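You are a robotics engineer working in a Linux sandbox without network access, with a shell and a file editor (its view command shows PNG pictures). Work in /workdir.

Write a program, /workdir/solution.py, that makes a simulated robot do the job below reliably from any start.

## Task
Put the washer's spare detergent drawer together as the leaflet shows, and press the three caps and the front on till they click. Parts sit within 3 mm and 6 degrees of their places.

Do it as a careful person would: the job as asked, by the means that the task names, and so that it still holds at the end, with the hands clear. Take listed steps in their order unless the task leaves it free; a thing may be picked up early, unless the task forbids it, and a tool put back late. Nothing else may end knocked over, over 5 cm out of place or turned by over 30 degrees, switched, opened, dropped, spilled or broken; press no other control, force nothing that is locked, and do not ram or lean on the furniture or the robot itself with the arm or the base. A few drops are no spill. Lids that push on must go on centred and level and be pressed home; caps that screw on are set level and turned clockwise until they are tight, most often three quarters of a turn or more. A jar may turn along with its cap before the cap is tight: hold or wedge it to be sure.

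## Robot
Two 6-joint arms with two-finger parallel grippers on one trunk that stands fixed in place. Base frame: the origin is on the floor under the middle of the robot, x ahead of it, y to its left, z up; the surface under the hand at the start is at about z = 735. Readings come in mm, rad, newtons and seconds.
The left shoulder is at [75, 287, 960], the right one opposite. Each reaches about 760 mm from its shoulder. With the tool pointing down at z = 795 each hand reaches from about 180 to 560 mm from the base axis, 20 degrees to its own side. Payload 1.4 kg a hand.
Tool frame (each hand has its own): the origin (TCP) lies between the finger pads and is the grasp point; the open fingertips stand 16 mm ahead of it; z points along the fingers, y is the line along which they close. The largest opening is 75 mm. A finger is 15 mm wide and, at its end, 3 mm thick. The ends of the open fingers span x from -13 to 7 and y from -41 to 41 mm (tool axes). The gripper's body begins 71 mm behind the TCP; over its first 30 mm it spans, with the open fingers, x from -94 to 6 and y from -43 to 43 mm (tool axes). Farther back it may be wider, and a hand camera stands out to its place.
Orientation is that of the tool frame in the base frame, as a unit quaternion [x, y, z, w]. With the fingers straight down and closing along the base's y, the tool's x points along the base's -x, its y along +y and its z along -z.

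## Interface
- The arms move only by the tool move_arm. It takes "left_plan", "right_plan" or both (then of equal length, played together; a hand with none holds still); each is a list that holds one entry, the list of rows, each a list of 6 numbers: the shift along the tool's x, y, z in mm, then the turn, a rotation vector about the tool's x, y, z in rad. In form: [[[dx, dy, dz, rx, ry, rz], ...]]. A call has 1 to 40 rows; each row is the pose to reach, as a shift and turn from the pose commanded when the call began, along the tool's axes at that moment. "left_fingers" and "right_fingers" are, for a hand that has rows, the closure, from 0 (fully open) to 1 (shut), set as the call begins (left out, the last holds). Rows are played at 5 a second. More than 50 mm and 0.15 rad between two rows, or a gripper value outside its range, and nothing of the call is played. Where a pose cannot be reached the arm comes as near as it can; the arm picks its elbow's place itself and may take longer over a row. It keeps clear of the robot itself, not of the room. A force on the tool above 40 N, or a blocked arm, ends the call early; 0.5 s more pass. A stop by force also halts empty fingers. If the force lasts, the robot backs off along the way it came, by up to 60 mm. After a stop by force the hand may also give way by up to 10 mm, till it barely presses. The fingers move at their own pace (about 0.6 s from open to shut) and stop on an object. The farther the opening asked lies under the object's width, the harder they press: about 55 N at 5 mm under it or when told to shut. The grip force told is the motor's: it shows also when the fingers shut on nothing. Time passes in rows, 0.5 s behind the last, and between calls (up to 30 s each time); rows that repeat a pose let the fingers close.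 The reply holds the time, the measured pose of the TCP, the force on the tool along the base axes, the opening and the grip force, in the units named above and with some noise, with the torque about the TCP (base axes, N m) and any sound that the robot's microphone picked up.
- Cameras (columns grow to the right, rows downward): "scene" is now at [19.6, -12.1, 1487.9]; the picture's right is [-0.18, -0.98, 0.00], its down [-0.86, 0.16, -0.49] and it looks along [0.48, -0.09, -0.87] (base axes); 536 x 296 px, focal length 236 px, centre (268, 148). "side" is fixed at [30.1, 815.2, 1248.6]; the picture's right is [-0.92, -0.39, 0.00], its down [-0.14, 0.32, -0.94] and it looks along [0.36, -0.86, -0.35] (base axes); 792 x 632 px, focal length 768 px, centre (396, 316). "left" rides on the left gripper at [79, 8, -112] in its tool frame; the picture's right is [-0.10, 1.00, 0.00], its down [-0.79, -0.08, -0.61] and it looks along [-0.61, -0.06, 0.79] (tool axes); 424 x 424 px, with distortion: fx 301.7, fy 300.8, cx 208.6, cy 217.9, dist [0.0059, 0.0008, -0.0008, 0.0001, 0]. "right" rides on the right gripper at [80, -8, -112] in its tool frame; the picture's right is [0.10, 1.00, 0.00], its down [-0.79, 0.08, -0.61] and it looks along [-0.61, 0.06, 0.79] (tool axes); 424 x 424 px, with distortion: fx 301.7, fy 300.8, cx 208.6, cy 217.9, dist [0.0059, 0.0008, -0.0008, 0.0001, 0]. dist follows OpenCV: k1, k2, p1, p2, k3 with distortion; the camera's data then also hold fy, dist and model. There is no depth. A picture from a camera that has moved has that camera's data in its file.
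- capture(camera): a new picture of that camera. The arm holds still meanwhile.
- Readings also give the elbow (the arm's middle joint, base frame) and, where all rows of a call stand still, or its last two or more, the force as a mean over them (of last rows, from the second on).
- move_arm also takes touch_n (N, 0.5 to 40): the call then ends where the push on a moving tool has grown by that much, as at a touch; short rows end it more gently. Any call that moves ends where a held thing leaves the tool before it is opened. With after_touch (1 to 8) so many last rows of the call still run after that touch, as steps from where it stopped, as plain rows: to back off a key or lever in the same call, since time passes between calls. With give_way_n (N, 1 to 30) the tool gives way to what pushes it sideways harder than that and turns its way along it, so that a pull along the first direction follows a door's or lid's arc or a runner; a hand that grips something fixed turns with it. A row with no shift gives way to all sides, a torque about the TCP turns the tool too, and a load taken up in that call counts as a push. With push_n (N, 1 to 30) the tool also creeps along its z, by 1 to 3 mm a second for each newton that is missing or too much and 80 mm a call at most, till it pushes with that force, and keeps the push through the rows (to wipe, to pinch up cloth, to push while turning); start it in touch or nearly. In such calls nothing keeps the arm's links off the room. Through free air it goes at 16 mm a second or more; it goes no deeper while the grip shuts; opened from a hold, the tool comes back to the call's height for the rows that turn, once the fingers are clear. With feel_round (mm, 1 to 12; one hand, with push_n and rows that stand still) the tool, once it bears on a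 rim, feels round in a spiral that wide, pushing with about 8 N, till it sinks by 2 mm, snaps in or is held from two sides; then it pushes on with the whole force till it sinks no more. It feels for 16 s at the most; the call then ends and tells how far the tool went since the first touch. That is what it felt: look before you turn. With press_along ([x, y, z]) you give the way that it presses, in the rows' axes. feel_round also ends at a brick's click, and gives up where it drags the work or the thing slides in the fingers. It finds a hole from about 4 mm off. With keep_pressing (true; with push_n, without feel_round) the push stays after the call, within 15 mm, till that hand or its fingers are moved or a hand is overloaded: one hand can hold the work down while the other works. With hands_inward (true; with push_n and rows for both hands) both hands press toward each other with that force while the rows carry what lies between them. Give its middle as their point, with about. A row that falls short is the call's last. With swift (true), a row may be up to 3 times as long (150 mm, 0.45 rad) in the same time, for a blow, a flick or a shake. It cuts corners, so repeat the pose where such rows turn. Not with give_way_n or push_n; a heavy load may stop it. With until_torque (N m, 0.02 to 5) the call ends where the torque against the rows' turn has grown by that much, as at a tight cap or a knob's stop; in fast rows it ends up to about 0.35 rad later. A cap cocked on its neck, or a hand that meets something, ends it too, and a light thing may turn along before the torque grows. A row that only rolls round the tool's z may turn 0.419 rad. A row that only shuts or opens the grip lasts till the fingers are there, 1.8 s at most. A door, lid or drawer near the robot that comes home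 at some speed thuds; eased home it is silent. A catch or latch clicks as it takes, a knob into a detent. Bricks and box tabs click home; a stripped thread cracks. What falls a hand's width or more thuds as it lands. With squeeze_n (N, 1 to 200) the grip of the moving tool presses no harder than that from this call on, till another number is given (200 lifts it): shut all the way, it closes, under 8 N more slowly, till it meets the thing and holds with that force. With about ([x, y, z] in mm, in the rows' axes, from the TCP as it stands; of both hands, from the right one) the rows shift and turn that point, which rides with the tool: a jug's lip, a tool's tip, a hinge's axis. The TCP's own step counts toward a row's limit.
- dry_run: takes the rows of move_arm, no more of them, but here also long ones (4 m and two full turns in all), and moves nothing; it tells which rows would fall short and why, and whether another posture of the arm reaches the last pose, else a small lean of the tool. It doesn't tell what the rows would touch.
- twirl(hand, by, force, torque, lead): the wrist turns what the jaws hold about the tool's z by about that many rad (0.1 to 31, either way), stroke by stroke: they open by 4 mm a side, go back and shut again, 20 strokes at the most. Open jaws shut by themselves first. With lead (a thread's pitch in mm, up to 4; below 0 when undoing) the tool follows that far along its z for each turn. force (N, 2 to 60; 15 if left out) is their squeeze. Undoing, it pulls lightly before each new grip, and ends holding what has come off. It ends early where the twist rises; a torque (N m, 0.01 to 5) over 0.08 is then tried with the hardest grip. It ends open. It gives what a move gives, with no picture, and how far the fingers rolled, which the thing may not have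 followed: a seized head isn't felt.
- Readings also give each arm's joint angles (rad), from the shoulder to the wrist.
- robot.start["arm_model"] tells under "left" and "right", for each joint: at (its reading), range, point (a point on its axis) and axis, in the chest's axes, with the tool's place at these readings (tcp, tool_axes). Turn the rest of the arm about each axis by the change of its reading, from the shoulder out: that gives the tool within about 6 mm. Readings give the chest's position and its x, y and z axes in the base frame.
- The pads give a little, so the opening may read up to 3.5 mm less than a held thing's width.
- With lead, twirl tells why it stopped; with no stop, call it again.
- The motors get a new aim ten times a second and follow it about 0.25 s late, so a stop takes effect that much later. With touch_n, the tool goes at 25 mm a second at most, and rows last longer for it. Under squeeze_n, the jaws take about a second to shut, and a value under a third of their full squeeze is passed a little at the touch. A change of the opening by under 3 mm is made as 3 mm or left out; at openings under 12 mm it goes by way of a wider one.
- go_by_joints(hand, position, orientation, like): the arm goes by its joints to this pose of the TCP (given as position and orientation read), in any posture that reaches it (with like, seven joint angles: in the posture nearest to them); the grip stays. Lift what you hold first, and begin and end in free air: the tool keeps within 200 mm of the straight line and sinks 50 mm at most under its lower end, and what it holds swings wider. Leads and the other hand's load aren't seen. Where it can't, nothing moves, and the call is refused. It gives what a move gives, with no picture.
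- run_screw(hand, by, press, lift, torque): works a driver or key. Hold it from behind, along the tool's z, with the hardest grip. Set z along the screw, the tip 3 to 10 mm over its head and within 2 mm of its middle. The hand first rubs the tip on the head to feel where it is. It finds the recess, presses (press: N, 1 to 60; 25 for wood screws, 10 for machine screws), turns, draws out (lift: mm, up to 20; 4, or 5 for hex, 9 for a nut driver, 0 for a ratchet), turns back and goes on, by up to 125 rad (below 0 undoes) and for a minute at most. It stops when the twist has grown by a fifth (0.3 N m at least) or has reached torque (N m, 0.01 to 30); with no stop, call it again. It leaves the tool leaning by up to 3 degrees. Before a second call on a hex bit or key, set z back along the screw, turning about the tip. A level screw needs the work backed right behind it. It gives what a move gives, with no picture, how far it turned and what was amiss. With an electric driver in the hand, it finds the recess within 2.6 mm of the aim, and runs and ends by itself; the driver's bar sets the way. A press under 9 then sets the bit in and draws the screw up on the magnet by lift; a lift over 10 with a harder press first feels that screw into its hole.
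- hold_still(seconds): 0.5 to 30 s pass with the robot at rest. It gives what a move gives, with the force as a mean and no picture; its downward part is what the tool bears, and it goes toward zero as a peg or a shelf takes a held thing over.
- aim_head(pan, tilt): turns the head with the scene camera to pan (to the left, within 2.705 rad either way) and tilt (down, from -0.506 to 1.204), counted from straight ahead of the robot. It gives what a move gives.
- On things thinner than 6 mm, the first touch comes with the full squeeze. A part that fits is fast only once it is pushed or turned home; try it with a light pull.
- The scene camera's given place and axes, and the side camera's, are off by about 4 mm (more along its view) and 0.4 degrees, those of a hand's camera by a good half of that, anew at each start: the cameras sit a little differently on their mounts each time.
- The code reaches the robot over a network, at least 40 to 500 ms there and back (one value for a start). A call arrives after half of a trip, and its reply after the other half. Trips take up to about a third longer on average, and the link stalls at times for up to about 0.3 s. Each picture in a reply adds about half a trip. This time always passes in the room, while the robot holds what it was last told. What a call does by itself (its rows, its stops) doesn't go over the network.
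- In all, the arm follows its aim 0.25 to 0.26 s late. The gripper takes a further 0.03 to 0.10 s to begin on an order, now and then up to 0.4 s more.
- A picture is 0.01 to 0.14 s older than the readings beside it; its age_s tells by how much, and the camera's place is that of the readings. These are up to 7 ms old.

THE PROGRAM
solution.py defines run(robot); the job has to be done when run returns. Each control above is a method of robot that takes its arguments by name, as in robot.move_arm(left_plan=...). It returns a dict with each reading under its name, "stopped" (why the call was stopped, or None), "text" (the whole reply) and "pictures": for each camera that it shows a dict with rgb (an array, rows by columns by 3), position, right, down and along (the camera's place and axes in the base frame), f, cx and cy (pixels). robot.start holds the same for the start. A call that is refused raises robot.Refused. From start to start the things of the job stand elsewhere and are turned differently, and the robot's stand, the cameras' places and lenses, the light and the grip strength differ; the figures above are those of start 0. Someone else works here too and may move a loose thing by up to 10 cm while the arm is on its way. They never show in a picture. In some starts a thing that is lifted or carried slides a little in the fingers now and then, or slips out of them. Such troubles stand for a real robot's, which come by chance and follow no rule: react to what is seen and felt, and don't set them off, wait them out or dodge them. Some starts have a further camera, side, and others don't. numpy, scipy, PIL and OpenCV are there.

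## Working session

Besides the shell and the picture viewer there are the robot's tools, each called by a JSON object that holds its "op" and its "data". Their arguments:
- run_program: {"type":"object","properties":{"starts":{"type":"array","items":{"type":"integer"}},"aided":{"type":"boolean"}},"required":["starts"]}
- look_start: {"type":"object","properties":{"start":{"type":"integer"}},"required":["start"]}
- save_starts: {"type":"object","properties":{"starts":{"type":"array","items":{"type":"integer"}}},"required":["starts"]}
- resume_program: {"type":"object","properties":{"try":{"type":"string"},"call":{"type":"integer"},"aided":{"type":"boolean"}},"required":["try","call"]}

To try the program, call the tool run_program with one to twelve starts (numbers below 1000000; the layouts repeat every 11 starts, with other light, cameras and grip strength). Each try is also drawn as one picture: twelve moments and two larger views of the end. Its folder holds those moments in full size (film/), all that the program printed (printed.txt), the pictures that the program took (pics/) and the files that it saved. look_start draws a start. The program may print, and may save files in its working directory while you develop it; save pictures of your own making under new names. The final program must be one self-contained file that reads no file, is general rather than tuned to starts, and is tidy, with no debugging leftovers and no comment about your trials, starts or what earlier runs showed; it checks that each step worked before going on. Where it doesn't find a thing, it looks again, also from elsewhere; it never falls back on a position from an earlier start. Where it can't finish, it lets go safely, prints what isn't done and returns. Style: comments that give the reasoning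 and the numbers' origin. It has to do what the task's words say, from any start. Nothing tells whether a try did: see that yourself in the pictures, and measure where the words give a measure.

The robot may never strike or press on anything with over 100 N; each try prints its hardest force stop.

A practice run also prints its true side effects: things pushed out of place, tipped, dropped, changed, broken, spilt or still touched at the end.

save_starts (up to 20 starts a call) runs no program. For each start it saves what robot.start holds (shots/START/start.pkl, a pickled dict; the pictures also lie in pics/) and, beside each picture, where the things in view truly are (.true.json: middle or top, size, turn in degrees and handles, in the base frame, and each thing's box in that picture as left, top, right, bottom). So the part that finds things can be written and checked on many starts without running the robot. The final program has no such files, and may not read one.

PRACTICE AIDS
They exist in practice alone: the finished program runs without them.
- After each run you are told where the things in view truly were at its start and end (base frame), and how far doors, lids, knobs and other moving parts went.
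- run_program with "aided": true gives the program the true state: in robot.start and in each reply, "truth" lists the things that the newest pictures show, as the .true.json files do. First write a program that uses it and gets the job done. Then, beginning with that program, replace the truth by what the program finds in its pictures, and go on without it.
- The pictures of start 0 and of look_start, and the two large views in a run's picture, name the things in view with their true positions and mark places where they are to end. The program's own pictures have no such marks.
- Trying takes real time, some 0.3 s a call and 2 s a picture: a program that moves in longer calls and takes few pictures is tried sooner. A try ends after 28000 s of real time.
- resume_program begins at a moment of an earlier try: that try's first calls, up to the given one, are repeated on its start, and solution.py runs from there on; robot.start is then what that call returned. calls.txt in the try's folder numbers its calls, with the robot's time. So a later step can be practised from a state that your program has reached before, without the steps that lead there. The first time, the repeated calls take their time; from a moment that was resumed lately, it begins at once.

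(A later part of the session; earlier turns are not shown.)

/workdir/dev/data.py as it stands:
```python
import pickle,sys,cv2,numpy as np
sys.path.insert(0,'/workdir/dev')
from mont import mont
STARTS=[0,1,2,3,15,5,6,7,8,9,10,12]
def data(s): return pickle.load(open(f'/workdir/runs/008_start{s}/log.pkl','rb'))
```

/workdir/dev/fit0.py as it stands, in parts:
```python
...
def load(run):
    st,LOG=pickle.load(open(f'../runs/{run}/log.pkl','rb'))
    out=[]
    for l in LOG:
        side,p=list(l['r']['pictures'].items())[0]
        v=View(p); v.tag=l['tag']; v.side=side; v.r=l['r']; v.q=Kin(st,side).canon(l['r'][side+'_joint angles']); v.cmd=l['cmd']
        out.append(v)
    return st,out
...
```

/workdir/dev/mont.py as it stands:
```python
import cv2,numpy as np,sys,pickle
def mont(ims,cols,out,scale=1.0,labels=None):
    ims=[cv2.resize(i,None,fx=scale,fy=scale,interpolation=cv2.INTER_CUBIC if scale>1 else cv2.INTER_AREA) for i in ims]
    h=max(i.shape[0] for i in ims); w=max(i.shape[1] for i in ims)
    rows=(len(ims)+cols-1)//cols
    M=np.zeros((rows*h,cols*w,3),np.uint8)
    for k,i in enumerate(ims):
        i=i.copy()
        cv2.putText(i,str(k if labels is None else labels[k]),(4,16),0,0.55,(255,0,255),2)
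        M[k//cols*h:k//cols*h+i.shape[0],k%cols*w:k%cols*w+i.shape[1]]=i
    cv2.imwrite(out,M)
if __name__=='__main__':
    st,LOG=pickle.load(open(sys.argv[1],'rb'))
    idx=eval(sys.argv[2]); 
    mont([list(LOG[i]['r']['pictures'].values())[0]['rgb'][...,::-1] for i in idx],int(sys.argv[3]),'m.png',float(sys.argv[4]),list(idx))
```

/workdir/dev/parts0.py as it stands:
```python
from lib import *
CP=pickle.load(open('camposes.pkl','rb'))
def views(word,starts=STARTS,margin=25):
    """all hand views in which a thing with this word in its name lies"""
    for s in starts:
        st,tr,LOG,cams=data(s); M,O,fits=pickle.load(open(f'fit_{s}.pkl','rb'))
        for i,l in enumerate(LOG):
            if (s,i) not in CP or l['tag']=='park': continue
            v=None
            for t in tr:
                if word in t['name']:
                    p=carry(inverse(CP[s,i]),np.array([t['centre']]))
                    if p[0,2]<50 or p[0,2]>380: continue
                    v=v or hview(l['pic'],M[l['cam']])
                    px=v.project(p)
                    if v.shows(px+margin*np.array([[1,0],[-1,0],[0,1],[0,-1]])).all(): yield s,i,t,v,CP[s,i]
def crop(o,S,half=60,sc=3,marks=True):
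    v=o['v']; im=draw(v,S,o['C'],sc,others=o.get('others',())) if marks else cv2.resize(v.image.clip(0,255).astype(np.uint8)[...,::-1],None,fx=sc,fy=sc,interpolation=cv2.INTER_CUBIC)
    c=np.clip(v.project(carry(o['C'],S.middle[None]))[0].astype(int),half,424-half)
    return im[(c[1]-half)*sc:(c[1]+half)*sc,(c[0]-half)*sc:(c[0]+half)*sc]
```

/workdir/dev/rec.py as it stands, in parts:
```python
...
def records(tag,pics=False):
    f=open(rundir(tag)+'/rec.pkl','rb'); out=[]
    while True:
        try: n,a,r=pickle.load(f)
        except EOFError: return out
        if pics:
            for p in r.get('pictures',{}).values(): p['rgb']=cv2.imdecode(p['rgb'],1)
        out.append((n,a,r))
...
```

```bash
cd /workdir; cat src/80_job.py; cat dev/header.py dev/build.py dev/e1.py
```

```text
# ----------------------------------------------------------------- the job

SQUEEZE = 25        # N; plenty for parts of under 200 g, and gentle on thin plastic


class Job:
    def __init__(self, robot):
        self.scene = Scene(robot)
        self.arms = self.scene.arms

    # Moving about

    def park(self, arm):
        if np.abs(arm.q - arm.parking).max() > 5 * DEG:
            arm.move(route(self.scene, arm, arm.parking, arm.width))

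    def travel(self, arm, goal, width=None):
        """Only one arm at a time is over the table, so the two can't meet."""
        for other in self.arms:
            if other is not arm:
                self.park(other)
        arm.move(route(self.scene, arm, goal, max(width or 0, arm.width)), width)

    def approach(self, arm, tool, within=1.5):
        """A straight move, repeated once for what friction left of it."""
        arm.line(tool)
        if norm(arm.pose[:3, 3] - tool[:3, 3]) > within:
            arm.line(tool)
        LOG('   approach', (to_step(inverse(tool) @ arm.pose) / spreads(1, 1)).round(1))  # DEV

    def lower(self, arm, tool, spare):
        """Goes straight down to `tool` and up to `spare` mm beyond, till something bears the hand.

        The arm gives about 0.6 N for each mm that it falls short, so 4 mm are a light touch.
        """
        for depth in np.arange(0, spare + 1, 4):
            goal = shift(z=-depth) @ tool
            arm.line(goal, 8)
            short = arm.pose[2, 3] - goal[2, 3]
            LOG('   lower', depth, round(short, 1))  # DEV
            if short > 3.5:
                break
        arm.relax()
        return short > 3.5

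    # Looking

    def look(self, arm, *things):
        """Takes a picture and finds these things in it; tells whether all were found."""
        scene, view, found = self.scene, self.scene.photograph(arm), []
        for thing in things:
            if thing is arm.held:
                thing.loosen(spreads((0.7, 0.05, 0.7), (0.1, 1.5, 0.1)))        # it may have slid
            if thing.parent is None and not thing.sharp and thing is not scene.shell:
                seen = self.search(view, thing)
            else:
                seen = scene.follow(view, thing)
                if seen is False:
                    seen = self.recheck(view, thing)
            thing.sharp = bool(seen)
            found.append(seen)
        SEEN(scene, view)  # DEV
        return all(found)

    def search(self, view, thing, within=130):
        """The head camera can't tell how a small thing lies, so all its usual rests are tried."""
        usual = thing.rests[:1 if thing in self.scene.inserts else 2]
        return (self.scene.hunt(view, thing, usual, 0.4, within)
                or self.scene.hunt(view, thing, thing.rests, 0.3, within))

    def recheck(self, view, thing):
        """A second look for a thing that isn't quite where it should be."""
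        before = self.scene.belief.covariance.copy()
        if isinstance(thing.parent, Arm):
            thing.loosen(spreads((4, 0.5, 4), (1, 10, 1)))
        else:
            thing.loosen(self.scene.doubt(thing, 6, 5))
        if self.scene.follow(view, thing):
            return True
        self.scene.belief.covariance = before
        return thing.parent is None and self.search(view, thing)

    def inspect(self, thing, *others, arms=None, distance=110, tries=3):
        """Looks at a thing from above, and again from other sides if it doesn't show."""
        tried = []
        for _ in range(tries):
            ways = [(cost + norm(q - arm.q) / 2 + 10 * sum(norm(q - old) < 1 for old in tried), arm, q)
                    for cost, arm, q in vantages(self.scene, thing.centre, distance + 2 * thing.shape.half[2] / 2)
                    if arm in (arms or self.arms)]
            if not ways:
                return False
            _, arm, q = min(ways, key=lambda way: way[0])
            tried.append(q)
            self.travel(arm, q, FULL_WIDTH)
            if self.look(arm, *others, thing) or thing.sharp:
                return True
        return False

    def review(self):
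        """Checks with the head camera that nothing has been moved, and finds what has."""
        scene = self.scene
        for arm in self.arms:
            self.park(arm)
        view = scene.overview()
        for part in scene.parts:
            if part.parent is None and not (part.known and scene.follow(view, part, 0.2) is not False):
                part.known = self.search(view, part, np.inf) or scene.hunt(view, part, part.rests[:2])
        scene.map_obstacles(view)
        SEEN(scene, view)  # DEV

    def begin(self):
        scene = self.scene
        for arm in self.arms:
            arm.move([HIGH + (arm.q[0], 0, 0, 0, 0, 0)], FULL_WIDTH)
            scene.calibrate(arm)
            arm.move([arm.parking])
        view = scene.overview()
        scene.survey(view)
        SEEN(scene, view)  # DEV
        for arm in self.arms:
            self.inspect(scene.shell, arms=[arm], distance=150)

    # Picking and placing

    def pick(self, part, aim):
        """Takes a part with the grip that `aim()` plans for it, and lifts it."""
        hop = aim()
        if not part.sharp and not self.inspect(part, arms=[hop.arm] if np.isfinite(hop.cost) else None):
            raise Trouble(f'the {part.name} is not to be seen')
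        for attempt in range(5):
            hop = aim()
            if not np.isfinite(hop.cost):
                raise Trouble(f'the {part.name} can\'t be gripped')
            arm, grip = hop.arm, hop.grip
            hover = part.pose @ hop.symmetry @ grip.tool @ shift(z=-HOVER)
            LOG('  hop', part.name, arm.side, round(hop.cost, 1), grip.width, 'lean', round(np.arccos(-hover[2, 2]) / DEG), 'last', hop.last, hop.end[:3, 3].round())  # DEV
            if attempt and norm(to_step(inverse(hover) @ arm.pose) / spreads(20, 12)) < 1:
                break
            self.travel(arm, arm.solve(hover), grip.opening)
            if not self.look(arm, part):
                raise Trouble(f'the {part.name} is not where it was')
        else:
            raise Trouble(f'the {part.name} doesn\'t keep still')
        part.attach(part.parent, hop.symmetry)
        arm.move([arm.solve(part.pose @ grip.tool @ shift(z=-26))], grip.opening, 15)
        self.look(arm, part)
        self.approach(arm, part.pose @ grip.tool)
        arm.relax(0, squeeze_n=SQUEEZE)
        LOG('   gripped', arm.width, grip.width)  # DEV
        # The fingers centre the part and square it up; it keeps its place between them.
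        part.attach(arm)
        offset = to_step(part.local @ grip.tool) * (1, 0, 1, 0, 1, 0)
        part.put(arm, to_pose(offset) @ inverse(grip.tool), spreads((1.2, 0.3, 1.2), (1, 2, 1)))
        arm.held = part
        if abs(arm.width - grip.width + 1.5) > 4:
            raise Trouble(f'the {part.name} isn\'t between the fingers')
        arm.line(shift(z=HOVER) @ arm.pose)
        if not self.look(arm, part):
            raise Trouble(f'the {part.name} didn\'t come along')
        return hop

    def release(self, arm, width, parent=None):
        part, arm.held = arm.held, None
        part.attach(parent)
        arm.relax(width)
        arm.line(arm.pose @ shift(z=-HOVER))
        return part

    def set_down(self, hop):
        arm, part = hop.arm, hop.arm.held
        self.travel(arm, arm.solve(shift(z=HOVER) @ hop.end @ inverse(part.local)))
        if not self.look(arm, part):
            raise Trouble(f'the {part.name} has slipped')
        arm.line(shift(z=10) @ hop.end @ inverse(part.local))
        self.lower(arm, shift(z=-2) @ hop.end @ inverse(part.local), 16)
        LOG('   set down', (to_step(inverse(hop.end) @ part.pose) / spreads(1, 1)).round(1))  # DEV
        self.release(arm, hop.grip.opening)
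        part.put(None, self.scene.settled(part, part.pose), spreads((3, 3, 0.4), (0.3, 0.3, 3)))
        self.look(arm, part)

    def convey(self, part, aim):
        """Hop by hop till the last one, which is returned with the part in the hand."""
        for _ in range(6):
            hop = self.pick(part, aim)
            if hop.last:
                return hop
            self.set_down(hop)
        raise Trouble(f'the {part.name} won\'t come nearer')

    def set_aside(self, part):
        scene = self.scene
        rests = [max(part.rests[:part.steady], key=lambda rest: rest[2] @ part.pose[2, :3])]
        self.set_down(self.convey(part, lambda: plan(scene, part, spare_places(scene, part, rests))))

    def bring_shell(self):
        scene = self.scene
        sites, prices, crowds = shell_sites(scene)
        scene.site = sites[0][:2, 3]
        for part in crowds[0]:
            self.set_aside(part)
        free = [set(crowd) <= set(crowds[0]) for crowd in crowds]
        self.set_down(self.convey(scene.shell, lambda: plan(scene, scene.shell, sites[free], prices[free] - prices[0])))
        scene.site = scene.shell.pose[:2, 3]
        scene.shell.done = True

    # Fitting

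    def seat_plan(self, part):
        return plan(self.scene, part, (part.host.pose @ part.seat)[None], host=part.host)

    def fit_in(self, hop):
        """Lowers the held part into its seat, which leaves it under 1 mm of play a side."""
        scene, arm, part = self.scene, hop.arm, hop.arm.held
        host = part.host
        hosts = dict.fromkeys((scene.shell, host))
        seat = min(part.seat @ part.symmetries, key=lambda s: norm((host.pose @ s - hop.end)[:3, :3]))

        def tool(height):
            return host.pose @ seat @ shift(z=height) @ inverse(part.local)

        def offset():
            return to_step(inverse(seat) @ part.seen_from(host)[0])

        self.travel(arm, arm.solve(tool(part.entry + 22)))
        if not self.look(arm, part, *hosts):
            raise Trouble(f'the {part.name} or its seat is not to be seen')
        for attempt in range(8):
            for _ in range(4):
                arm.settle(tool(part.entry + 3), part.local[:3, 3])
                if not self.look(arm, part, *hosts):
                    raise Trouble(f'the {part.name} or its seat is not to be seen')
                miss = offset()
                LOG('   offset', (miss / spreads(1, 1) - (0, 0, part.entry, 0, 0, 0)).round(2))  # DEV
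                if np.abs(miss[:2]).max() < 0.5:
                    break
            arm.descend(miss[2] - part.entry + 9)
            miss = offset()
            LOG('   went', (miss / spreads(1, 1) - (0, 0, part.entry, 0, 0, 0)).round(2))  # DEV
            if miss[2] < part.entry - 5.5:
                break
            self.look(arm, part, *hosts)  # DEV
            LOG('   stuck', (offset() / spreads(1, 1) - (0, 0, part.entry, 0, 0, 0)).round(2))  # DEV
        else:
            raise Trouble(f'the {part.name} won\'t go in')
        self.lower(arm, tool(4 if part in scene.inserts else 0), 0)
        LOG('   lowered', (offset() / spreads(1, 1)).round(2))  # DEV
        self.release(arm, min(hop.grip.width + 9, FULL_WIDTH), host)
        part.attach(host, inverse(seat) @ part.seat)
        part.put(host, part.seat, spreads((0.8, 0.8, 4), (2, 2, 1.5)))
        scene.shell.loosen(scene.doubt(scene.shell, 1.5, 0.7) * (1, 1, 0, 0, 0, 1))
        self.look(arm, *hosts, part)
        LOG('   rests', (to_step(inverse(part.seat) @ part.local) / spreads(1, 1)).round(2))  # DEV
        return arm

    def press_home(self, part, spot):
        """Presses on `spot` of a part with the shut fingertips, harder each time, till it clicks."""
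        scene = self.scene
        point = carry(part.pose, np.array([spot]))[0]
        ways = vantages(scene, point, FINGER[0, 0] + 22, 0, (0,))
        _, arm, q = min(ways, key=lambda way: way[0] + norm(way[2] - way[1].q))
        self.travel(arm, q, 0)
        axes = arm.true_pose(q)[:3, :3]
        self.look(arm, *dict.fromkeys((scene.shell, part.host, part)))

        def tool(height):
            return frame(axes, carry(part.pose, np.array([spot]))[0] + Z * (height + FINGER[0, 0]))

        for force in 12, 20, 28, 36:
            arm.settle(tool(4), Z * FINGER[0, 0], 1.5)
            arm.descend(7)
            LOG('   touch', (to_step(inverse(tool(0)) @ arm.pose) / spreads(1, 1)).round(1))  # DEV
            text = arm.press(force)
            LOG('   pressed', force, (to_step(inverse(tool(0)) @ arm.pose) / spreads(1, 1)).round(1), text)  # DEV
            if 'click' in text:
                break
        arm.line(shift(z=HOVER) @ arm.pose)
        part.loosen(spreads((0.5, 0.5, 4), 1))
        scene.shell.loosen(scene.doubt(scene.shell, 1.5, 0.7) * (1, 1, 0, 0, 0, 1))
        self.look(arm, *dict.fromkeys((scene.shell, part.host, part)))
        LOG('   rests', (to_step(inverse(part.seat) @ part.local) / spreads(1, 1)).round(2))  # DEV

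    def install(self, part):
        scene = self.scene
        self.fit_in(self.convey(part, lambda: self.seat_plan(part)))
        if part in scene.caps:
            self.press_home(part, (0, 0, 41.8))
        if part is scene.front:
            self.press_home(part, (-4, 0, 53))
        part.done = True

    def recover(self):
        for arm in self.arms:
            arm.relax()
            if arm.held:
                part = arm.held
                self.release(arm, min(arm.width + 16, FULL_WIDTH))
                part.known = part.sharp = False

    def work(self):
        scene = self.scene
        self.begin()
        for step in [scene.shell], scene.dividers, scene.inserts, scene.caps, [scene.front]:
            for attempt in range(len(step) + 2):
                left = [part for part in step if not part.done]
                if not left:
                    break
                try:
                    if step[0] is scene.shell:
                        self.bring_shell()
                    else:
                        self.review()
                        part = min(left, key=lambda p: self.seat_plan(p).cost)
                        LOG('PART', part.name)  # DEV
                        self.install(part)
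                except Trouble as trouble:
                    print('Trouble:', trouble)
                    self.recover()
        for arm in self.arms:
            self.park(arm)


def run(robot):
    Job(robot).work()

# ---- development hooks (not in the final program)
import pickle, time, os, traceback
np.set_printoptions(suppress=True, linewidth=220, precision=2)
class DEV: n = 0; clock = 0.; calls = 0; truth = None; file = None; save = True; scene = None; t0 = time.time()
def LOG(*a):
    if DEV.file is None: DEV.file = open('log.txt' if DEV.save else '/dev/stdout', 'a')
    print('%3d %4.0f' % (DEV.calls, DEV.clock), *a, file=DEV.file, flush=True)
def REPLY(arm):
    r = arm.reply
    odd = [l for l in r['text'].split('\n') if l and not l.startswith(('clock', 'left_', 'right_', 'chest', 'head ', 'truth', 'stops so', 'left joints', 'right joints'))]
    if odd: LOG('      TEXT', ' | '.join(odd)[:200])
def FOLLOWED(sc, view, thing, score, guess, pose):
    if pose is None: LOG('      follow', thing.name, 'none'); return
    m = thing.shape.middle[None]
    LOG('      follow', thing.name, '%.2f' % score, 'jump %.1f %.1f' % (norm(carry(guess, m) - carry(pose, m)), norm(to_step(inverse(guess) @ pose)[3:]) / DEG))
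def paint(sc, view, k=2):
    im = cv2.resize(view.image.clip(0, 255).astype(np.uint8)[..., ::-1], None, fx=k, fy=k, interpolation=cv2.INTER_CUBIC)
    for t in sc.things:
        if not t.known: continue
        P, l, px, n = view.edges(t.shape, inverse(view.camera.pose) @ t.pose, sc.company(view, t, t.pose))
        for p in px: cv2.circle(im, tuple(np.round(((p + 0.5) * k - 0.5) * 16).astype(int)), 9, (0, 0, 255) if t.colour != WOOD else (255, 0, 255), -1, cv2.LINE_AA, 4)
    return im
def SEEN(sc, view):
    DEV.scene, DEV.view = sc, view
    if DEV.save: cv2.imwrite('v%03d.jpg' % DEV.calls, paint(sc, view)[:620], [1, 80])
class Recorder:
    def __init__(s, robot):
        s.robot, s.Refused, s.start = robot, robot.Refused, robot.start
        s.f = open('rec.pkl', 'wb'); s.dump('start', {}, robot.start)
    def dump(s, name, args, r):
        r = dict(r)
        if r.get('pictures'): r['pictures'] = {k: {**p, 'rgb': cv2.imencode('.png', p['rgb'])[1]} for k, p in r['pictures'].items() if k != 'side'}
        pickle.dump((name, args, r), s.f); s.f.flush()
    def __getattr__(s, name):
        def call(**args):
            try: r = getattr(s.robot, name)(**args)
            except s.Refused as e:
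                s.dump(name, args, dict(refused=str(e))); LOG('REFUSED', name, e); raise
            DEV.calls += 1; DEV.clock = r.get('clock', DEV.clock); s.dump(name, args, r)
            return r
        return call
import glob,sys,re
final='final' in sys.argv
parts=[open(f).read() for f in sorted(glob.glob('/workdir/src/*.py'))]
if final:
    s=''.join(l for l in ''.join(parts).splitlines(True) if not l.rstrip().endswith('# DEV'))
else:
    s=parts[0]+open('/workdir/dev/header.py').read()+''.join(parts[1:])
    s+='''

real_run = run
def run(robot):
    try: real_run(Recorder(robot))
    except Exception: traceback.print_exc(); print(traceback.format_exc())
    LOG('END cpu %.0f real %.0f' % (time.process_time(), time.time() - DEV.t0))
'''
    for a in sys.argv[1:]: s+=open(a).read()
compile(s,'solution.py','exec'); open('/workdir/solution.py','w').write(s); print(len(s.splitlines()),'lines')

def real_run(robot):
    job = Job(robot); sc = job.scene; job.begin(); L, R = job.arms
    job.park(L)
    job.travel(R, R.solve(frame(DOWN, (330, -200, 860))))
    rng = np.random.default_rng(int(abs(R.q[0]) * 1e4)); out = []
    for arm in (R,):
        n = 0
        while n < 330:
            lean = rng.uniform(0, 52) * DEG; b = rng.uniform(0, 6.3)
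            T = frame(rz(b) @ ry(lean) @ rz(-b) @ DOWN @ rz(rng.uniform(0, 6.3)), (rng.uniform(190, 360), rng.uniform(-520, 300), rng.uniform(748, 880)))
            q = arm.backward(T)
            if arm.slack(q) < 4 * DEG: continue
            B = hand_balls(50); P = carry(T, B[:, :3])
            g = (np.hypot(np.maximum(P[:, 0] - 135, 0), np.maximum(P[:, 2] - 895, 0)) - B[:, 3]).min()
            if not (-15 < g < 45 or (T[1, 3] > 120 and rng.random() < 0.3)): continue
            way = arm.forward(np.linspace(arm.q, q, 5)[1:])
            try: t = robot.dry_run(right_plan=[to_step(inverse(arm.command) @ way).round(5).tolist()])['text']
            except robot.Refused as e: t = 'REFUSED ' + str(e)
            out.append((T, q, t)); n += 1
    pickle.dump(out, open('dry.pkl', 'wb'))
    res = []
    for place in ((300, 0, 830), (330, -100, 830), (270, 80, 830)):
        for inc in (0.05, 0.1, 0.2, 0.1):
            goal = R.solve(frame(DOWN, place)); S = np.sign(APPROACH)
            R.move([goal - 3 * DEG * APPROACH])
            c = goal + friction(goal) * S
            R.play(c - np.outer(0.6 ** np.arange(7), 2.4 * DEG * APPROACH)); c = c - 0.6 ** 6 * 2.4 * DEG * APPROACH
            tr = [(c, R.q, R.read_pose())]
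            R.play([c] * 4); tr.append((c, R.q, R.read_pose()))
            for k in range(8):
                R.play([c + 0.5 * inc * DEG * S, c + inc * DEG * S]); c = c + inc * DEG * S
                tr.append((c, R.q, R.read_pose()))
            res.append((inc, tr))
    pickle.dump(res, open('creep.pkl', 'wb'))
    f = sc.front
    job.set_down(job.convey(f, lambda: plan(sc, f, spare_places(sc, f, [f.rests[2]]))))
    shots = []
    for yaw in range(0, 360, 30):
        for h, lean in ((-40, 50), (0, 50), (40, 45)):
            axes = f.pose[:3, :3] @ f.rests[2].T @ rz(yaw * DEG) @ ry(-lean * DEG) @ DOWN
            T = frame(axes, f.centre + Z * (h + 45)) @ shift(z=-110)
            q = R.solve(T)
            if R.slack(q) < 4 * DEG or gaps(sc, T[None], hand_balls(75))[0] < 15 or T[0, 3] < 230: continue
            job.travel(R, q, 75); job.look(R, f); shots.append((DEV.calls, yaw, h, f.seen_from(R.camera)[0]))
    pickle.dump(shots, open('shots.pkl', 'wb'))
```

```bash
cd /workdir; cat dev/rec.py dev/mv.py dev/m_front.py; ls runs/010_start8 | head -100; cat runs/010_start4/log.txt | tail -40
```

```text
import pickle,glob,sys,cv2,numpy as np
np.set_printoptions(suppress=True,linewidth=220,precision=2)
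def rundir(tag): return glob.glob('/workdir/runs/%03d_start%s'%tuple(map(int,tag.split(':'))))[0]
def records(tag,pics=False):
    f=open(rundir(tag)+'/rec.pkl','rb'); out=[]
    while True:
        try: n,a,r=pickle.load(f)
        except EOFError: return out
        if pics:
            for p in r.get('pictures',{}).values(): p['rgb']=cv2.imdecode(p['rgb'],1)
        out.append((n,a,r))
def short(t): return ''.join(w[0] for w in t['name'].split())
if __name__=='__main__':
    R=records(sys.argv[1]); lo,hi=map(int,sys.argv[2].split('-')); pat=sys.argv[3] if len(sys.argv)>3 else None
    for i in range(lo,min(hi+1,len(R))):
        n,a,r=R[i]; s='left' if 'left_plan' in a or a.get('camera')=='left' or a.get('hand')=='left' else 'right'
        o='%d %s %s '%(i,n[:4],s[0])
        if s+'_position' in r: o+='t%.1f rows %d %s F%s w%.1f g%.0f %s'%(r['clock'],len(a.get(s+'_plan',[[]])[0]),r[s+'_position'],r[s+'_wrist_force'],r[s+'_width'],r[s+'_gripper_force'],r['stopped'] or '')
        if pat and n=='capture': o+=' '.join('%s %s y%s t%s'%(short(t),[int(v) for v in t['centre']],t.get('yaw'),t.get('tilt')) for t in r.get('truth',[]) if any(p in t['name'] for p in pat.split(',')))
        print(o[:220])
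import sys,glob,cv2,os
sys.path.insert(0,'/workdir/dev')
from mont import mont
d=sys.argv[1] if '/' in sys.argv[1] else glob.glob('/workdir/runs/%03d_start%s'%tuple(map(int,sys.argv[1].split(':'))))[0]
have={int(os.path.basename(f)[1:-4]):f for f in glob.glob(d+'/v*.jpg')}
idx=[]
for a in sys.argv[2].split(','):
    if '-' in a: lo,hi=map(int,a.split('-')); idx+=[i for i in sorted(have) if lo<=i<=hi]
    else: idx.append(min(have,key=lambda i:abs(i-int(a))))
cols=int(sys.argv[3]) if len(sys.argv)>3 else 3; sc=float(sys.argv[4]) if len(sys.argv)>4 else 0.6
mont([cv2.imread(have[i]) for i in idx],cols,'/workdir/m.png',sc,idx)
from parts0 import *
p=dict(a=-13,b=13,W=71.6,H=52.6,z0=0.3,px=-1.6,bz=34,ci=63.75,ty=52,tz=21.5,tx=-6.5,s0=-4,s1=5.7,sy=60.5,hy=44.5,hx=21,h0=30,h1=39,hc=2.5)
def make(p,arg=None):
    g=type('P',(),p)
    L=[box(g.px,g.b,-g.W,g.W,g.z0,g.H),box(g.a,g.b,-g.W,g.W,g.bz,g.H),box(g.a,g.b,g.ci,g.W,g.z0,g.H),box(g.a,g.b,-g.W,-g.ci,g.z0,g.H),box(g.a,g.tx,-g.ty,g.ty,g.tz,g.bz+1)]
    L=[(b,WHITE) for b in L]+[(box(g.s0,g.s1,-g.sy,g.sy,g.H-1,g.H+0.3),GREY),(box(g.b-1,g.hx,-g.hy,g.hy,g.h0,g.h1),GREY)]
    return L
S=Shape(make(p),3); obs=[]
for s,i,t,v,W in views('front',margin=30):
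    if t['tilt']==0: Cs=[inverse(W)@frame(rz(t['yaw']*DEG),t['centre'])@shift(-4,0,-26.5)]
    else: Cs=[inverse(W)@frame(rz((t['yaw']+a)*DEG)@ry(-90*DEG),t['centre'])@shift(-4,0,-26.5) for a in(0,180)]
    if norm(Cs[0][:3,3])>330: continue
    sp=np.diag([2.5,2.5,2.5,.01,.01,.01])**2
    r=[find(v,S,C,sp,12,2)+(C,a) for a,C in enumerate(Cs)]; F,sh,I,C,a=max(r,key=lambda r:r[1])
    if t['tilt']: print(s,a,round(sh,2),end='; ')
    obs.append(dict(v=v,C=F,guess=C,spread=sp,s=sh,min=0.4,t=t))
print(len(obs))
p=bundle(obs,make,p,[k for k in p if k!='hc'],6)
S=Shape(make(p),3)
oo=obs[::4][:12]
mont([crop(o,S,110,2) for o in oo],4,'../m.png',1)
print(np.array([o['s'] for o in obs])); E=np.array([to_step(inverse(o['guess'])@o['C']) for o in obs])/[1,1,1,DEG,DEG,DEG]; print(E.mean(0),E.std(0))
calls.txt
creep.pkl
dry.pkl
film
film.png
log.txt
pics
printed.txt
rec.pkl
shots.pkl
solution.py
v008.jpg
v010.jpg
v013.jpg
v478.jpg
v480.jpg
v482.jpg
v486.jpg
v488.jpg
v495.jpg
v498.jpg
v500.jpg
v505.jpg
v507.jpg
v515.jpg
v518.jpg
v520.jpg
v522.jpg
v524.jpg
v526.jpg
v528.jpg
v530.jpg
v532.jpg
v534.jpg
  8   15       hunt board 0.53 True
  8   15       follow board 0.53 jump 1.5 0.2
  8   15       hunt shell 0.6 True
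  8   15       follow shell 0.64 jump 0.7 0.0
  8   15       hunt green insert 0.75 True
  8   15       follow green insert 0.76 jump 2.7 1.7
  8   15       hunt yellow insert 0.79 True
  8   15       follow yellow insert 0.79 jump 0.8 6.2
  8   15       hunt blue insert 0.82 True
  8   15       follow blue insert 0.82 jump 0.9 3.5
  8   15       hunt front 0.62 True
  8   15       follow front 0.63 jump 1.5 0.8
  8   15       hunt green cap 0.72 True
  8   15       follow green cap 0.72 jump 0.5 1.1
  8   15       hunt yellow cap 0.62 True
  8   15       follow yellow cap 0.60 jump 0.3 2.1
  8   15       hunt blue cap 0.53 True
  8   15       follow blue cap 0.54 jump 0.3 1.0
 10   24       follow shell 0.73 jump 4.5 1.8
 13   36       follow shell 0.69 jump 5.4 0.7
478  235       hunt front 0.55 True
478  235       follow front 0.59 jump 5.7 1.8
478  235   hop front right 22.0 26.6 lean 2 last False [256. -80. 735.]
480  241       follow front 0.62 jump 3.8 1.9
480  241   hop front right 20.7 26.6 lean 1 last False [256. -80. 735.]
482  243       follow front 0.62 jump 0.3 0.8
484  248    approach [ 2.1  0.5  1.4  0.2  0.5 -0.3]
485  250    gripped 33.3 26.6
485  250 END cpu 10 real 172
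```

```bash
cd /workdir; export OMP_NUM_THREADS=1; python3 dev/mv.py 10:8 505-540 4 0.55; tail -30 runs/010_start8/log.txt; python3 -c "
import pickle
for s in pickle.load(open('runs/010_start8/shots.pkl','rb')): print(s[:3])"
```

```text
484  300    gripped 26.8 26.6
486  302       follow front 0.59 jump 0.9 0.8
488  308       follow front 0.59 jump 0.6 0.1
490  313    lower 0 1.6
491  315    lower 4 5.5
492  316    set down [-1.7 -4.  -0.4 -0.4  0.4 -0.1]
495  321       follow front 0.56 jump 3.1 0.8
495  321   hop front left 10.0 26.6 lean 45 last True [290. -65. 807.]
498  336       follow front 0.50 jump 4.9 1.2
498  336   hop front left 8.9 26.6 lean 45 last True [290. -65. 807.]
500  339       follow front 0.48 jump 1.0 0.2
502  343    approach [-1.3  1.  -0.8 -0.1 -0.1 -0.1]
503  346    gripped 26.8 26.6
505  348       follow front 0.58 jump 2.7 1.3
507  356       follow front 0.66 jump 0.4 0.5
509  361    lower 0 -2.0
510  363    lower 4 0.9
511  365    lower 8 4.5
512  366    set down [ 1.9 -4.2 -2.   0.6 -0.   0.1]
515  371       follow front 0.67 jump 4.7 1.1
518  384       follow front 0.38 jump 12.3 1.3
520  387       follow front 0.53 jump 2.0 0.3
522  390       follow front 0.53 jump 4.6 0.1
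524  393       follow front 0.45 jump 5.4 0.4
526  396       follow front 0.51 jump 1.7 0.1
528  398       follow front 0.57 jump 2.1 0.1
530  402       follow front 0.47 jump 5.6 0.9
532  404       follow front 0.61 jump 1.4 0.2
534  407       follow front 0.64 jump 1.0 0.2
534  407 END cpu 14 real 275
(518, 270, -40)
(520, 270, 0)
(522, 270, 40)
(524, 300, -40)
(526, 300, 0)
(528, 300, 40)
(530, 330, -40)
(532, 330, 0)
(534, 330, 40)
```

View /workdir/m.png

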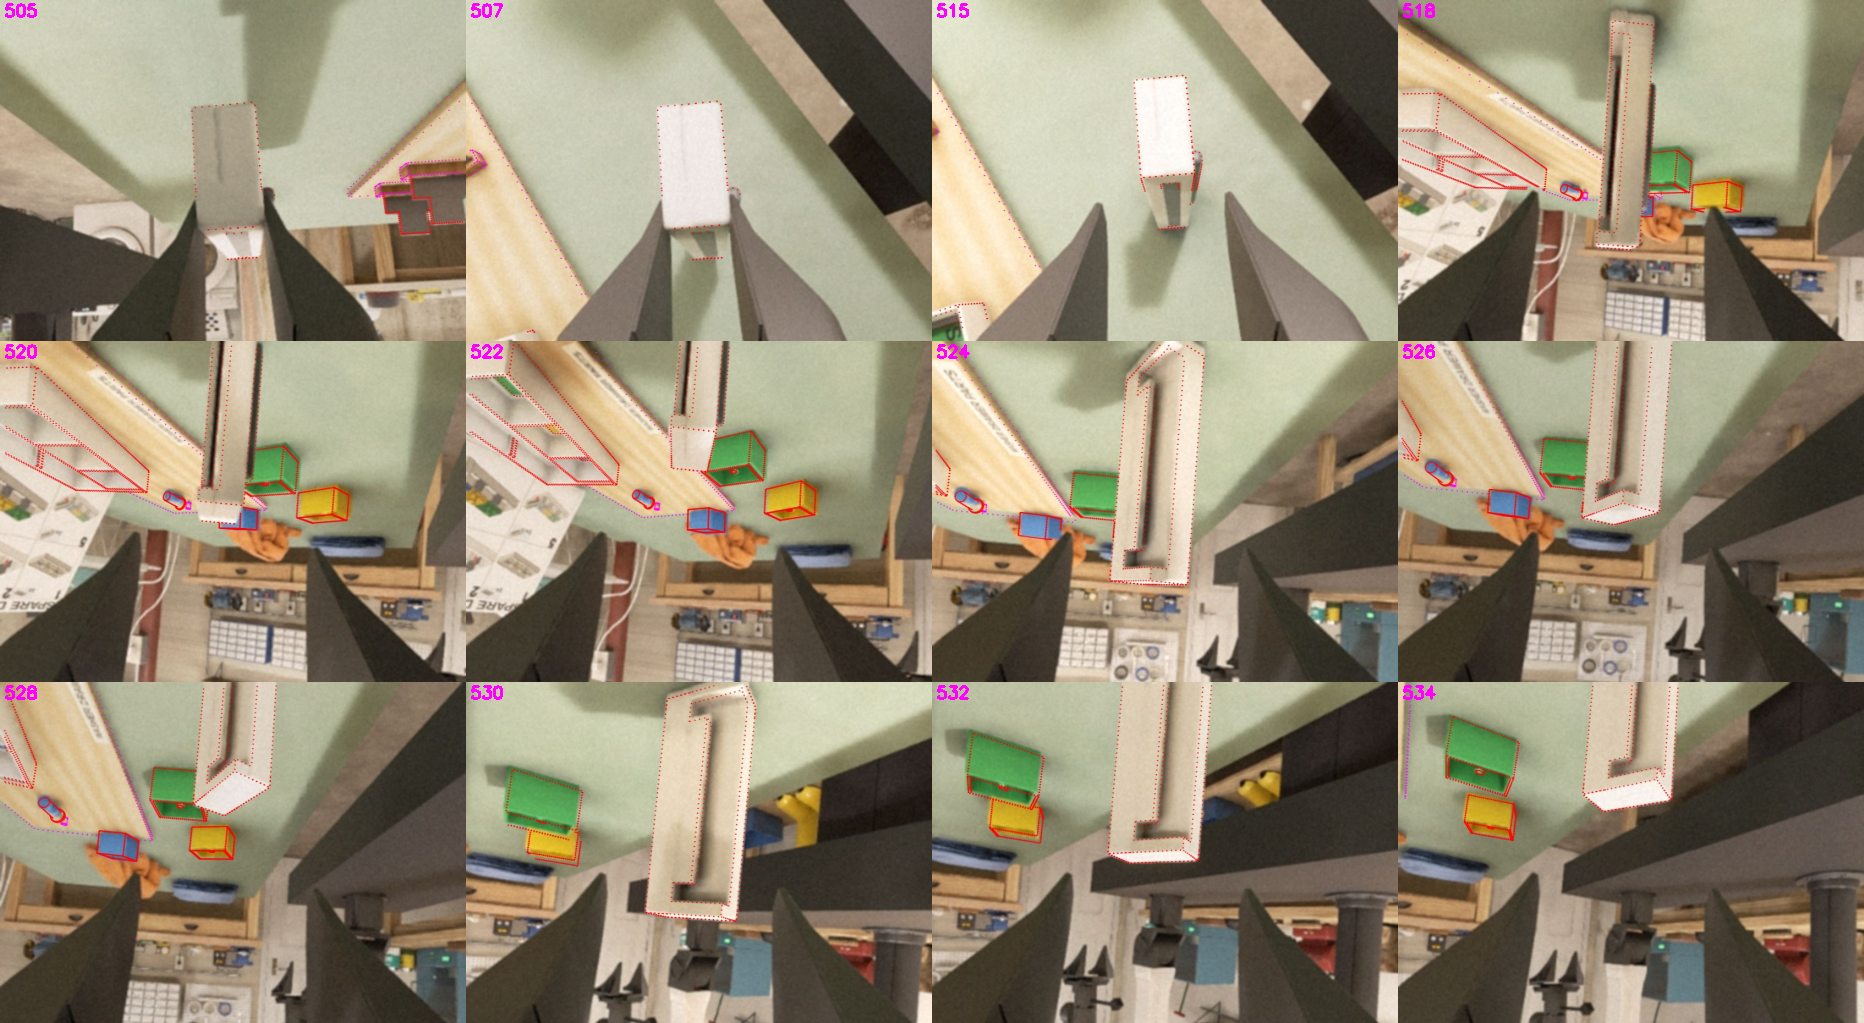

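```bash
cd /workdir; export OMP_NUM_THREADS=1; cat > dev/t.py <<'E'
from rec import *
R=records('10:8',True)
ims=[]
for i,(x0,x1,y0,y1) in ((518,(160,260,0,240)),(524,(150,270,0,240)),(530,(150,280,0,240)),(532,(150,280,0,240))):
    p=list(R[i][2]['pictures'].values())[0]['rgb'][y0:y1,x0:x1,::-1]
    ims.append(cv2.resize(p,None,fx=4,fy=4,interpolation=cv2.INTER_CUBIC))
cv2.imwrite('/workdir/m.png',np.hstack(ims))
E
cd dev; python3 t.py; cat parts0.py | head -80
```

```text
from lib import *
CP=pickle.load(open('camposes.pkl','rb'))
def views(word,starts=STARTS,margin=25):
    """all hand views in which a thing with this word in its name lies"""
    for s in starts:
        st,tr,LOG,cams=data(s); M,O,fits=pickle.load(open(f'fit_{s}.pkl','rb'))
        for i,l in enumerate(LOG):
            if (s,i) not in CP or l['tag']=='park': continue
            v=None
            for t in tr:
                if word in t['name']:
                    p=carry(inverse(CP[s,i]),np.array([t['centre']]))
                    if p[0,2]<50 or p[0,2]>380: continue
                    v=v or hview(l['pic'],M[l['cam']])
                    px=v.project(p)
                    if v.shows(px+margin*np.array([[1,0],[-1,0],[0,1],[0,-1]])).all(): yield s,i,t,v,CP[s,i]
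def crop(o,S,half=60,sc=3,marks=True):
    v=o['v']; im=draw(v,S,o['C'],sc,others=o.get('others',())) if marks else cv2.resize(v.image.clip(0,255).astype(np.uint8)[...,::-1],None,fx=sc,fy=sc,interpolation=cv2.INTER_CUBIC)
    c=np.clip(v.project(carry(o['C'],S.middle[None]))[0].astype(int),half,424-half)
    return im[(c[1]-half)*sc:(c[1]+half)*sc,(c[0]-half)*sc:(c[0]+half)*sc]
```

View /workdir/m.png

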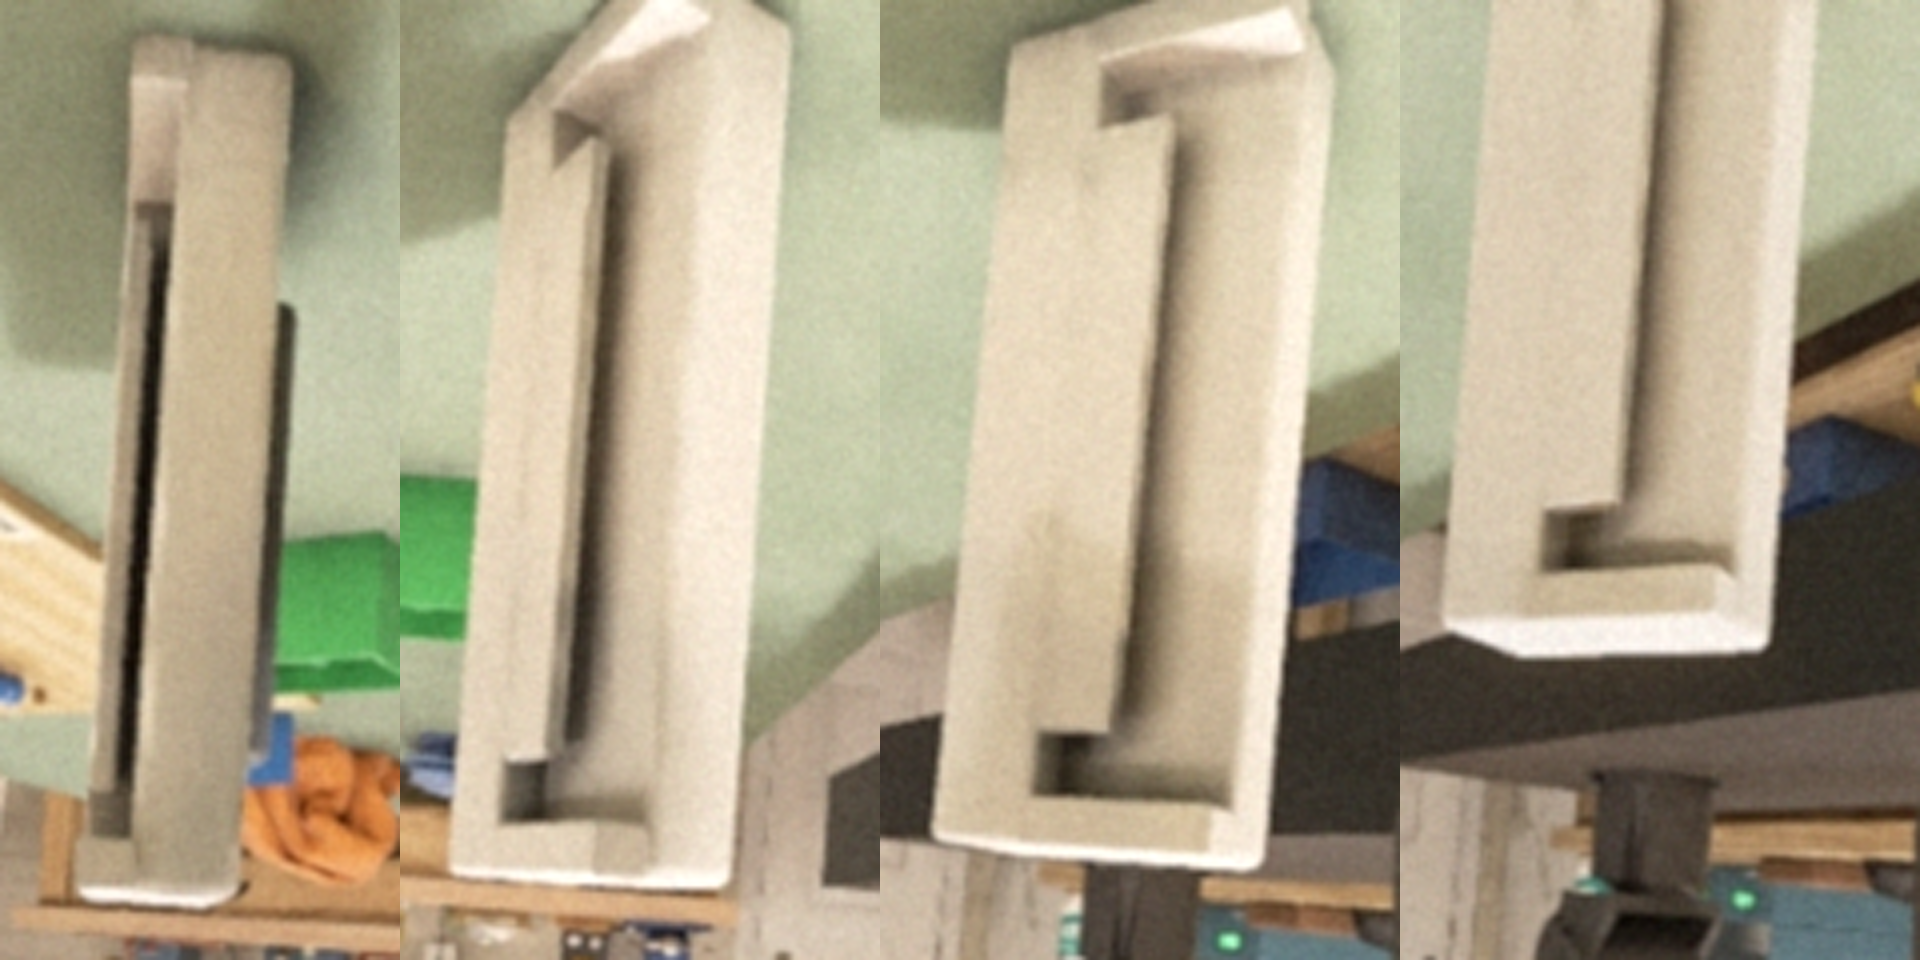

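```bash
cd /workdir/dev; grep -n "def bundle" -A48 lib.py; grep -n "def find" -A14 lib.py; grep -n "def draw" -A12 lib.py; head -12 lib.py; cat lib2.py
```

```text
27:def bundle(obs,make,p,free,iters=4,reach=2.5,verbose=True):
28-    """obs: list of dict(v,C,guess,spread,[arg]); make(p,arg)->solids"""
29-    p=dict(p)
30-    for it in range(iters):
31-        cache={}; nf=len(free); H=np.eye(nf)*0.3; g=np.zeros(nf); sh=[]
32-        for o in obs:
33-            arg=o.get('arg')
34-            if arg not in cache:
35-                sol=make(p,arg); S=Shape(sol,2.5,o.get('creases',True))
36-                # which solid / edge each point lies on
37-                dP=np.zeros((nf,len(S.point),3)); done=np.zeros(len(S.point),bool)
38-                per=[make({**p,k:p[k]+0.01},arg) for k in free]
39-                for si,(c,_) in enumerate(sol):
40-                    for a in range(len(c)):
41-                        for b in range(a+1,len(c)):
42-                            e=c[b]-c[a]; L=norm(e)
43-                            if L<1: continue
44-                            f=(S.point-c[a])@e/L**2
45-                            on=(f>0)&(f<1)&(norm(c[a]+f[:,None]*e-S.point,axis=1)<1e-4)&(np.abs(unit(S.step)@e/L)>0.9999)&~done
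46-                            if on.any():
47-                                done|=on
48-                                for k in range(nf):
49-                                    d=(per[k][si][0]-c)/0.01; dP[k,on]=d[a]+f[on,None]*(d[b]-d[a])
50-                cache[arg]=(S,dP,{tuple(x):i for i,x in enumerate(S.point)})
51-            S,dP,ix=cache[arg]; v=o['v']
52-            o['C'],s,I=v.fit(S,o['C'],o['guess'],o['spread'],o.get('others',()),reaches=(reach,2)); o['s']=s; sh.append(s); C=o['C']; o['S']=S
53-            P,l,px,n=v.edges(S,C,o.get('others',()))
54-            if len(P)<10 or s<o.get('min',0.3): continue
55-            off,w=v.match(px,n,reach); seen=carry(C,P)
56-            pull=np.c_[n,-(n*seen[:,:2]).sum(1)/seen[:,2]]*v.focal[0]/seen[:,2:]@C[:3,:3]
57-            Jp=np.einsum('kij,ij->ik',dP[:,[ix[tuple(x)] for x in P]],pull); Jc=np.c_[pull,np.cross(P,pull)]
58-            W=w*np.minimum(l*v.focal[0]/seen[:,2]/6,1)/0.36/(1+(off/(0.35*reach))**2)
59-            hold=np.linalg.inv(o['spread'])
60-            A=Jc.T@(Jc*W[:,None])+hold; B=Jp.T@(Jc*W[:,None]); gc=Jc.T@(W*-off)+hold@to_step(inverse(o['guess'])@C)
61-            H+=Jp.T@(Jp*W[:,None])-B@np.linalg.solve(A,B.T); g+=Jp.T@(W*-off)-B@np.linalg.solve(A,gc)
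62-        x=-np.linalg.solve(H,g)
63-        for k,d in zip(free,x): p[k]+=d
64-    if verbose: print('share %.3f'%np.mean(sh),' '.join('%s=%.2f(%.2f)'%(k,p[k],e) for k,e in zip(free,np.sqrt(np.diag(np.linalg.inv(H))))))
65-    return p
66-def slide(v,S,C,R=40,k=3,others=()):
67-    P,l,uv,n=v.edges(S,C,others)
68-    if len(P)<5: return [C]
69-    if not hasattr(v,'G'):
70-        im=cv2.GaussianBlur(v.image,(0,0),0.7); gx=cv2.Sobel(im,-1,1,0)/8; gy=cv2.Sobel(im,-1,0,1)/8; v.G=[]
71-        for a in range(12):
72-            c,s_=np.cos(a*np.pi/12),np.sin(a*np.pi/12)
73-            v.G.append(cv2.GaussianBlur((np.clip(norm(gx*c+gy*s_,axis=2)-1.5*norm(gy*c-gx*s_,axis=2),0,10)*v.free).astype(np.float32),(0,0),1.2))
74-    Sc=np.zeros((2*R+1,2*R+1)); b=np.round(np.arctan2(n[:,1],n[:,0])/np.pi*12).astype(int)%12
75-    for a in np.unique(b):
83:def find(v,S,C,spread,R=40,n=8,others=()):
84-    rng=np.random.default_rng(0)
85-    best=max((v.fit(S,c,C,spread,others,reaches=(8,6,4,3,2,2)) for c in slide(v,S,C,R,others=others)),key=lambda r:r[1])
86-    for i in range(n):
87-        r=v.fit(S,best[0]@to_pose(rng.normal(size=6)*[2,2,2,.02,.02,.02]),C,spread,others,reaches=(5,4,3,2,2))
88-        if r[1]>best[1]: best=r
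89-    if hasattr(v,'G'): del v.G
90-    return best
91-SECT=((16,-6.2,2.7),(-10.5,-27,7.5),(-34,-50,17.3),(-60,-95,28))
92-def fingers(w):
93-    out=[]
94-    for s in(-1,1):
95-        cuts=[box(x,5.5,s*w/2,s*(w/2+t),z,z)[::2] for z,x,t in SECT]
96-        out+=[(np.vstack(c),GREY) for c in zip(cuts,cuts[1:])]
97-    return out
19:def draw(v,shape,C,sc=2,im=None,others=()):
20-    if im is None: im=cv2.resize(v.image.clip(0,255).astype(np.uint8)[...,::-1],None,fx=sc,fy=sc,interpolation=cv2.INTER_CUBIC)
21-    P,l,px,n=v.edges(shape,C,others)
22-    if len(P)==0: return im
23-    o,w=v.match(px,n,2)
24-    for p,ww,oo in zip(px,w,o):
25-        cv2.circle(im,tuple(np.round(((p+0.5)*sc-0.5)*16).astype(int)),14,(0,0,255) if ww>0 and abs(oo)<0.8 else (255,0,255) if ww>0 else (255,255,0),-1,cv2.LINE_AA,4)
26-    return im
27-def bundle(obs,make,p,free,iters=4,reach=2.5,verbose=True):
28-    """obs: list of dict(v,C,guess,spread,[arg]); make(p,arg)->solids"""
29-    p=dict(p)
30-    for it in range(iters):
31-        cache={}; nf=len(free); H=np.eye(nf)*0.3; g=np.zeros(nf); sh=[]
import glob,sys,pickle,time
def _load(*names):
    for n in names:
        for f in sorted(glob.glob(f'/workdir/src/{n}*.py')): exec(compile(open(f).read(),f,'exec'),globals())
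_load('10','20','25','30')
from data import *
np.set_printoptions(suppress=True,linewidth=200,precision=2)
exec(open('/workdir/dev/x5.py').read().split('HULL=')[0])
class FakeRobot: pass
def arms0(st,cams):
    r=FakeRobot(); r.start=dict(st); r.start['pictures']={k:dict(right=[1,0,0],down=[0,1,0],along=[0,0,1],position=[0,0,0]) for k in cams}
    A={k:A0(r,k) for k in cams}
import glob,sys,pickle,time
LOG=REPLY=FOLLOWED=SEEN=lambda *a,**k:None
for f in sorted(glob.glob('/workdir/src/*.py')): exec(compile(open(f).read(),f,'exec'),globals())
from data import *
np.set_printoptions(suppress=True,linewidth=200,precision=2)
class Fake:
    def __init__(s,start):
        st,s.tr,s.LOG,cams=data(start); s.start=dict(st); s.start['pictures']={}
        for k,c in cams.items():
            T=frame(Rotation.from_quat(st[k+'_orientation']).as_matrix(),st[k+'_position'])@c
            s.start['pictures'][k]=dict(right=T[:3,0],down=T[:3,1],along=T[:3,2],position=T[:3,3])
        s.i=0
    def aim_head(s,**k): pass
    def capture(s,camera): return dict(pictures={camera:s.LOG[s.i]['pic']})
def truth_of(t,tr):
    w={'first':'divider','second':'divider'}.get(t.name.split()[0]); c=[x for x in tr if (w in x['name'] if w else all(k in x['name'] for k in t.name.split()))]
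    return min(c,key=lambda x:norm(x['centre']-t.centre)) if c else None
def paint(sc,view,k=2):
    im=cv2.resize(view.image.clip(0,255).astype(np.uint8)[...,::-1],None,fx=k,fy=k,interpolation=cv2.INTER_CUBIC)
    for t in sc.things:
        if not t.known: continue
        P,l,px,n=view.edges(t.shape,inverse(view.camera.pose)@t.pose,sc.company(view,t,t.pose))
        for p in px: cv2.circle(im,tuple(np.round(((p+0.5)*k-0.5)*16).astype(int)),9,(0,0,255) if t.colour!=WOOD else (255,0,255),-1,cv2.LINE_AA,4)
    return im
```

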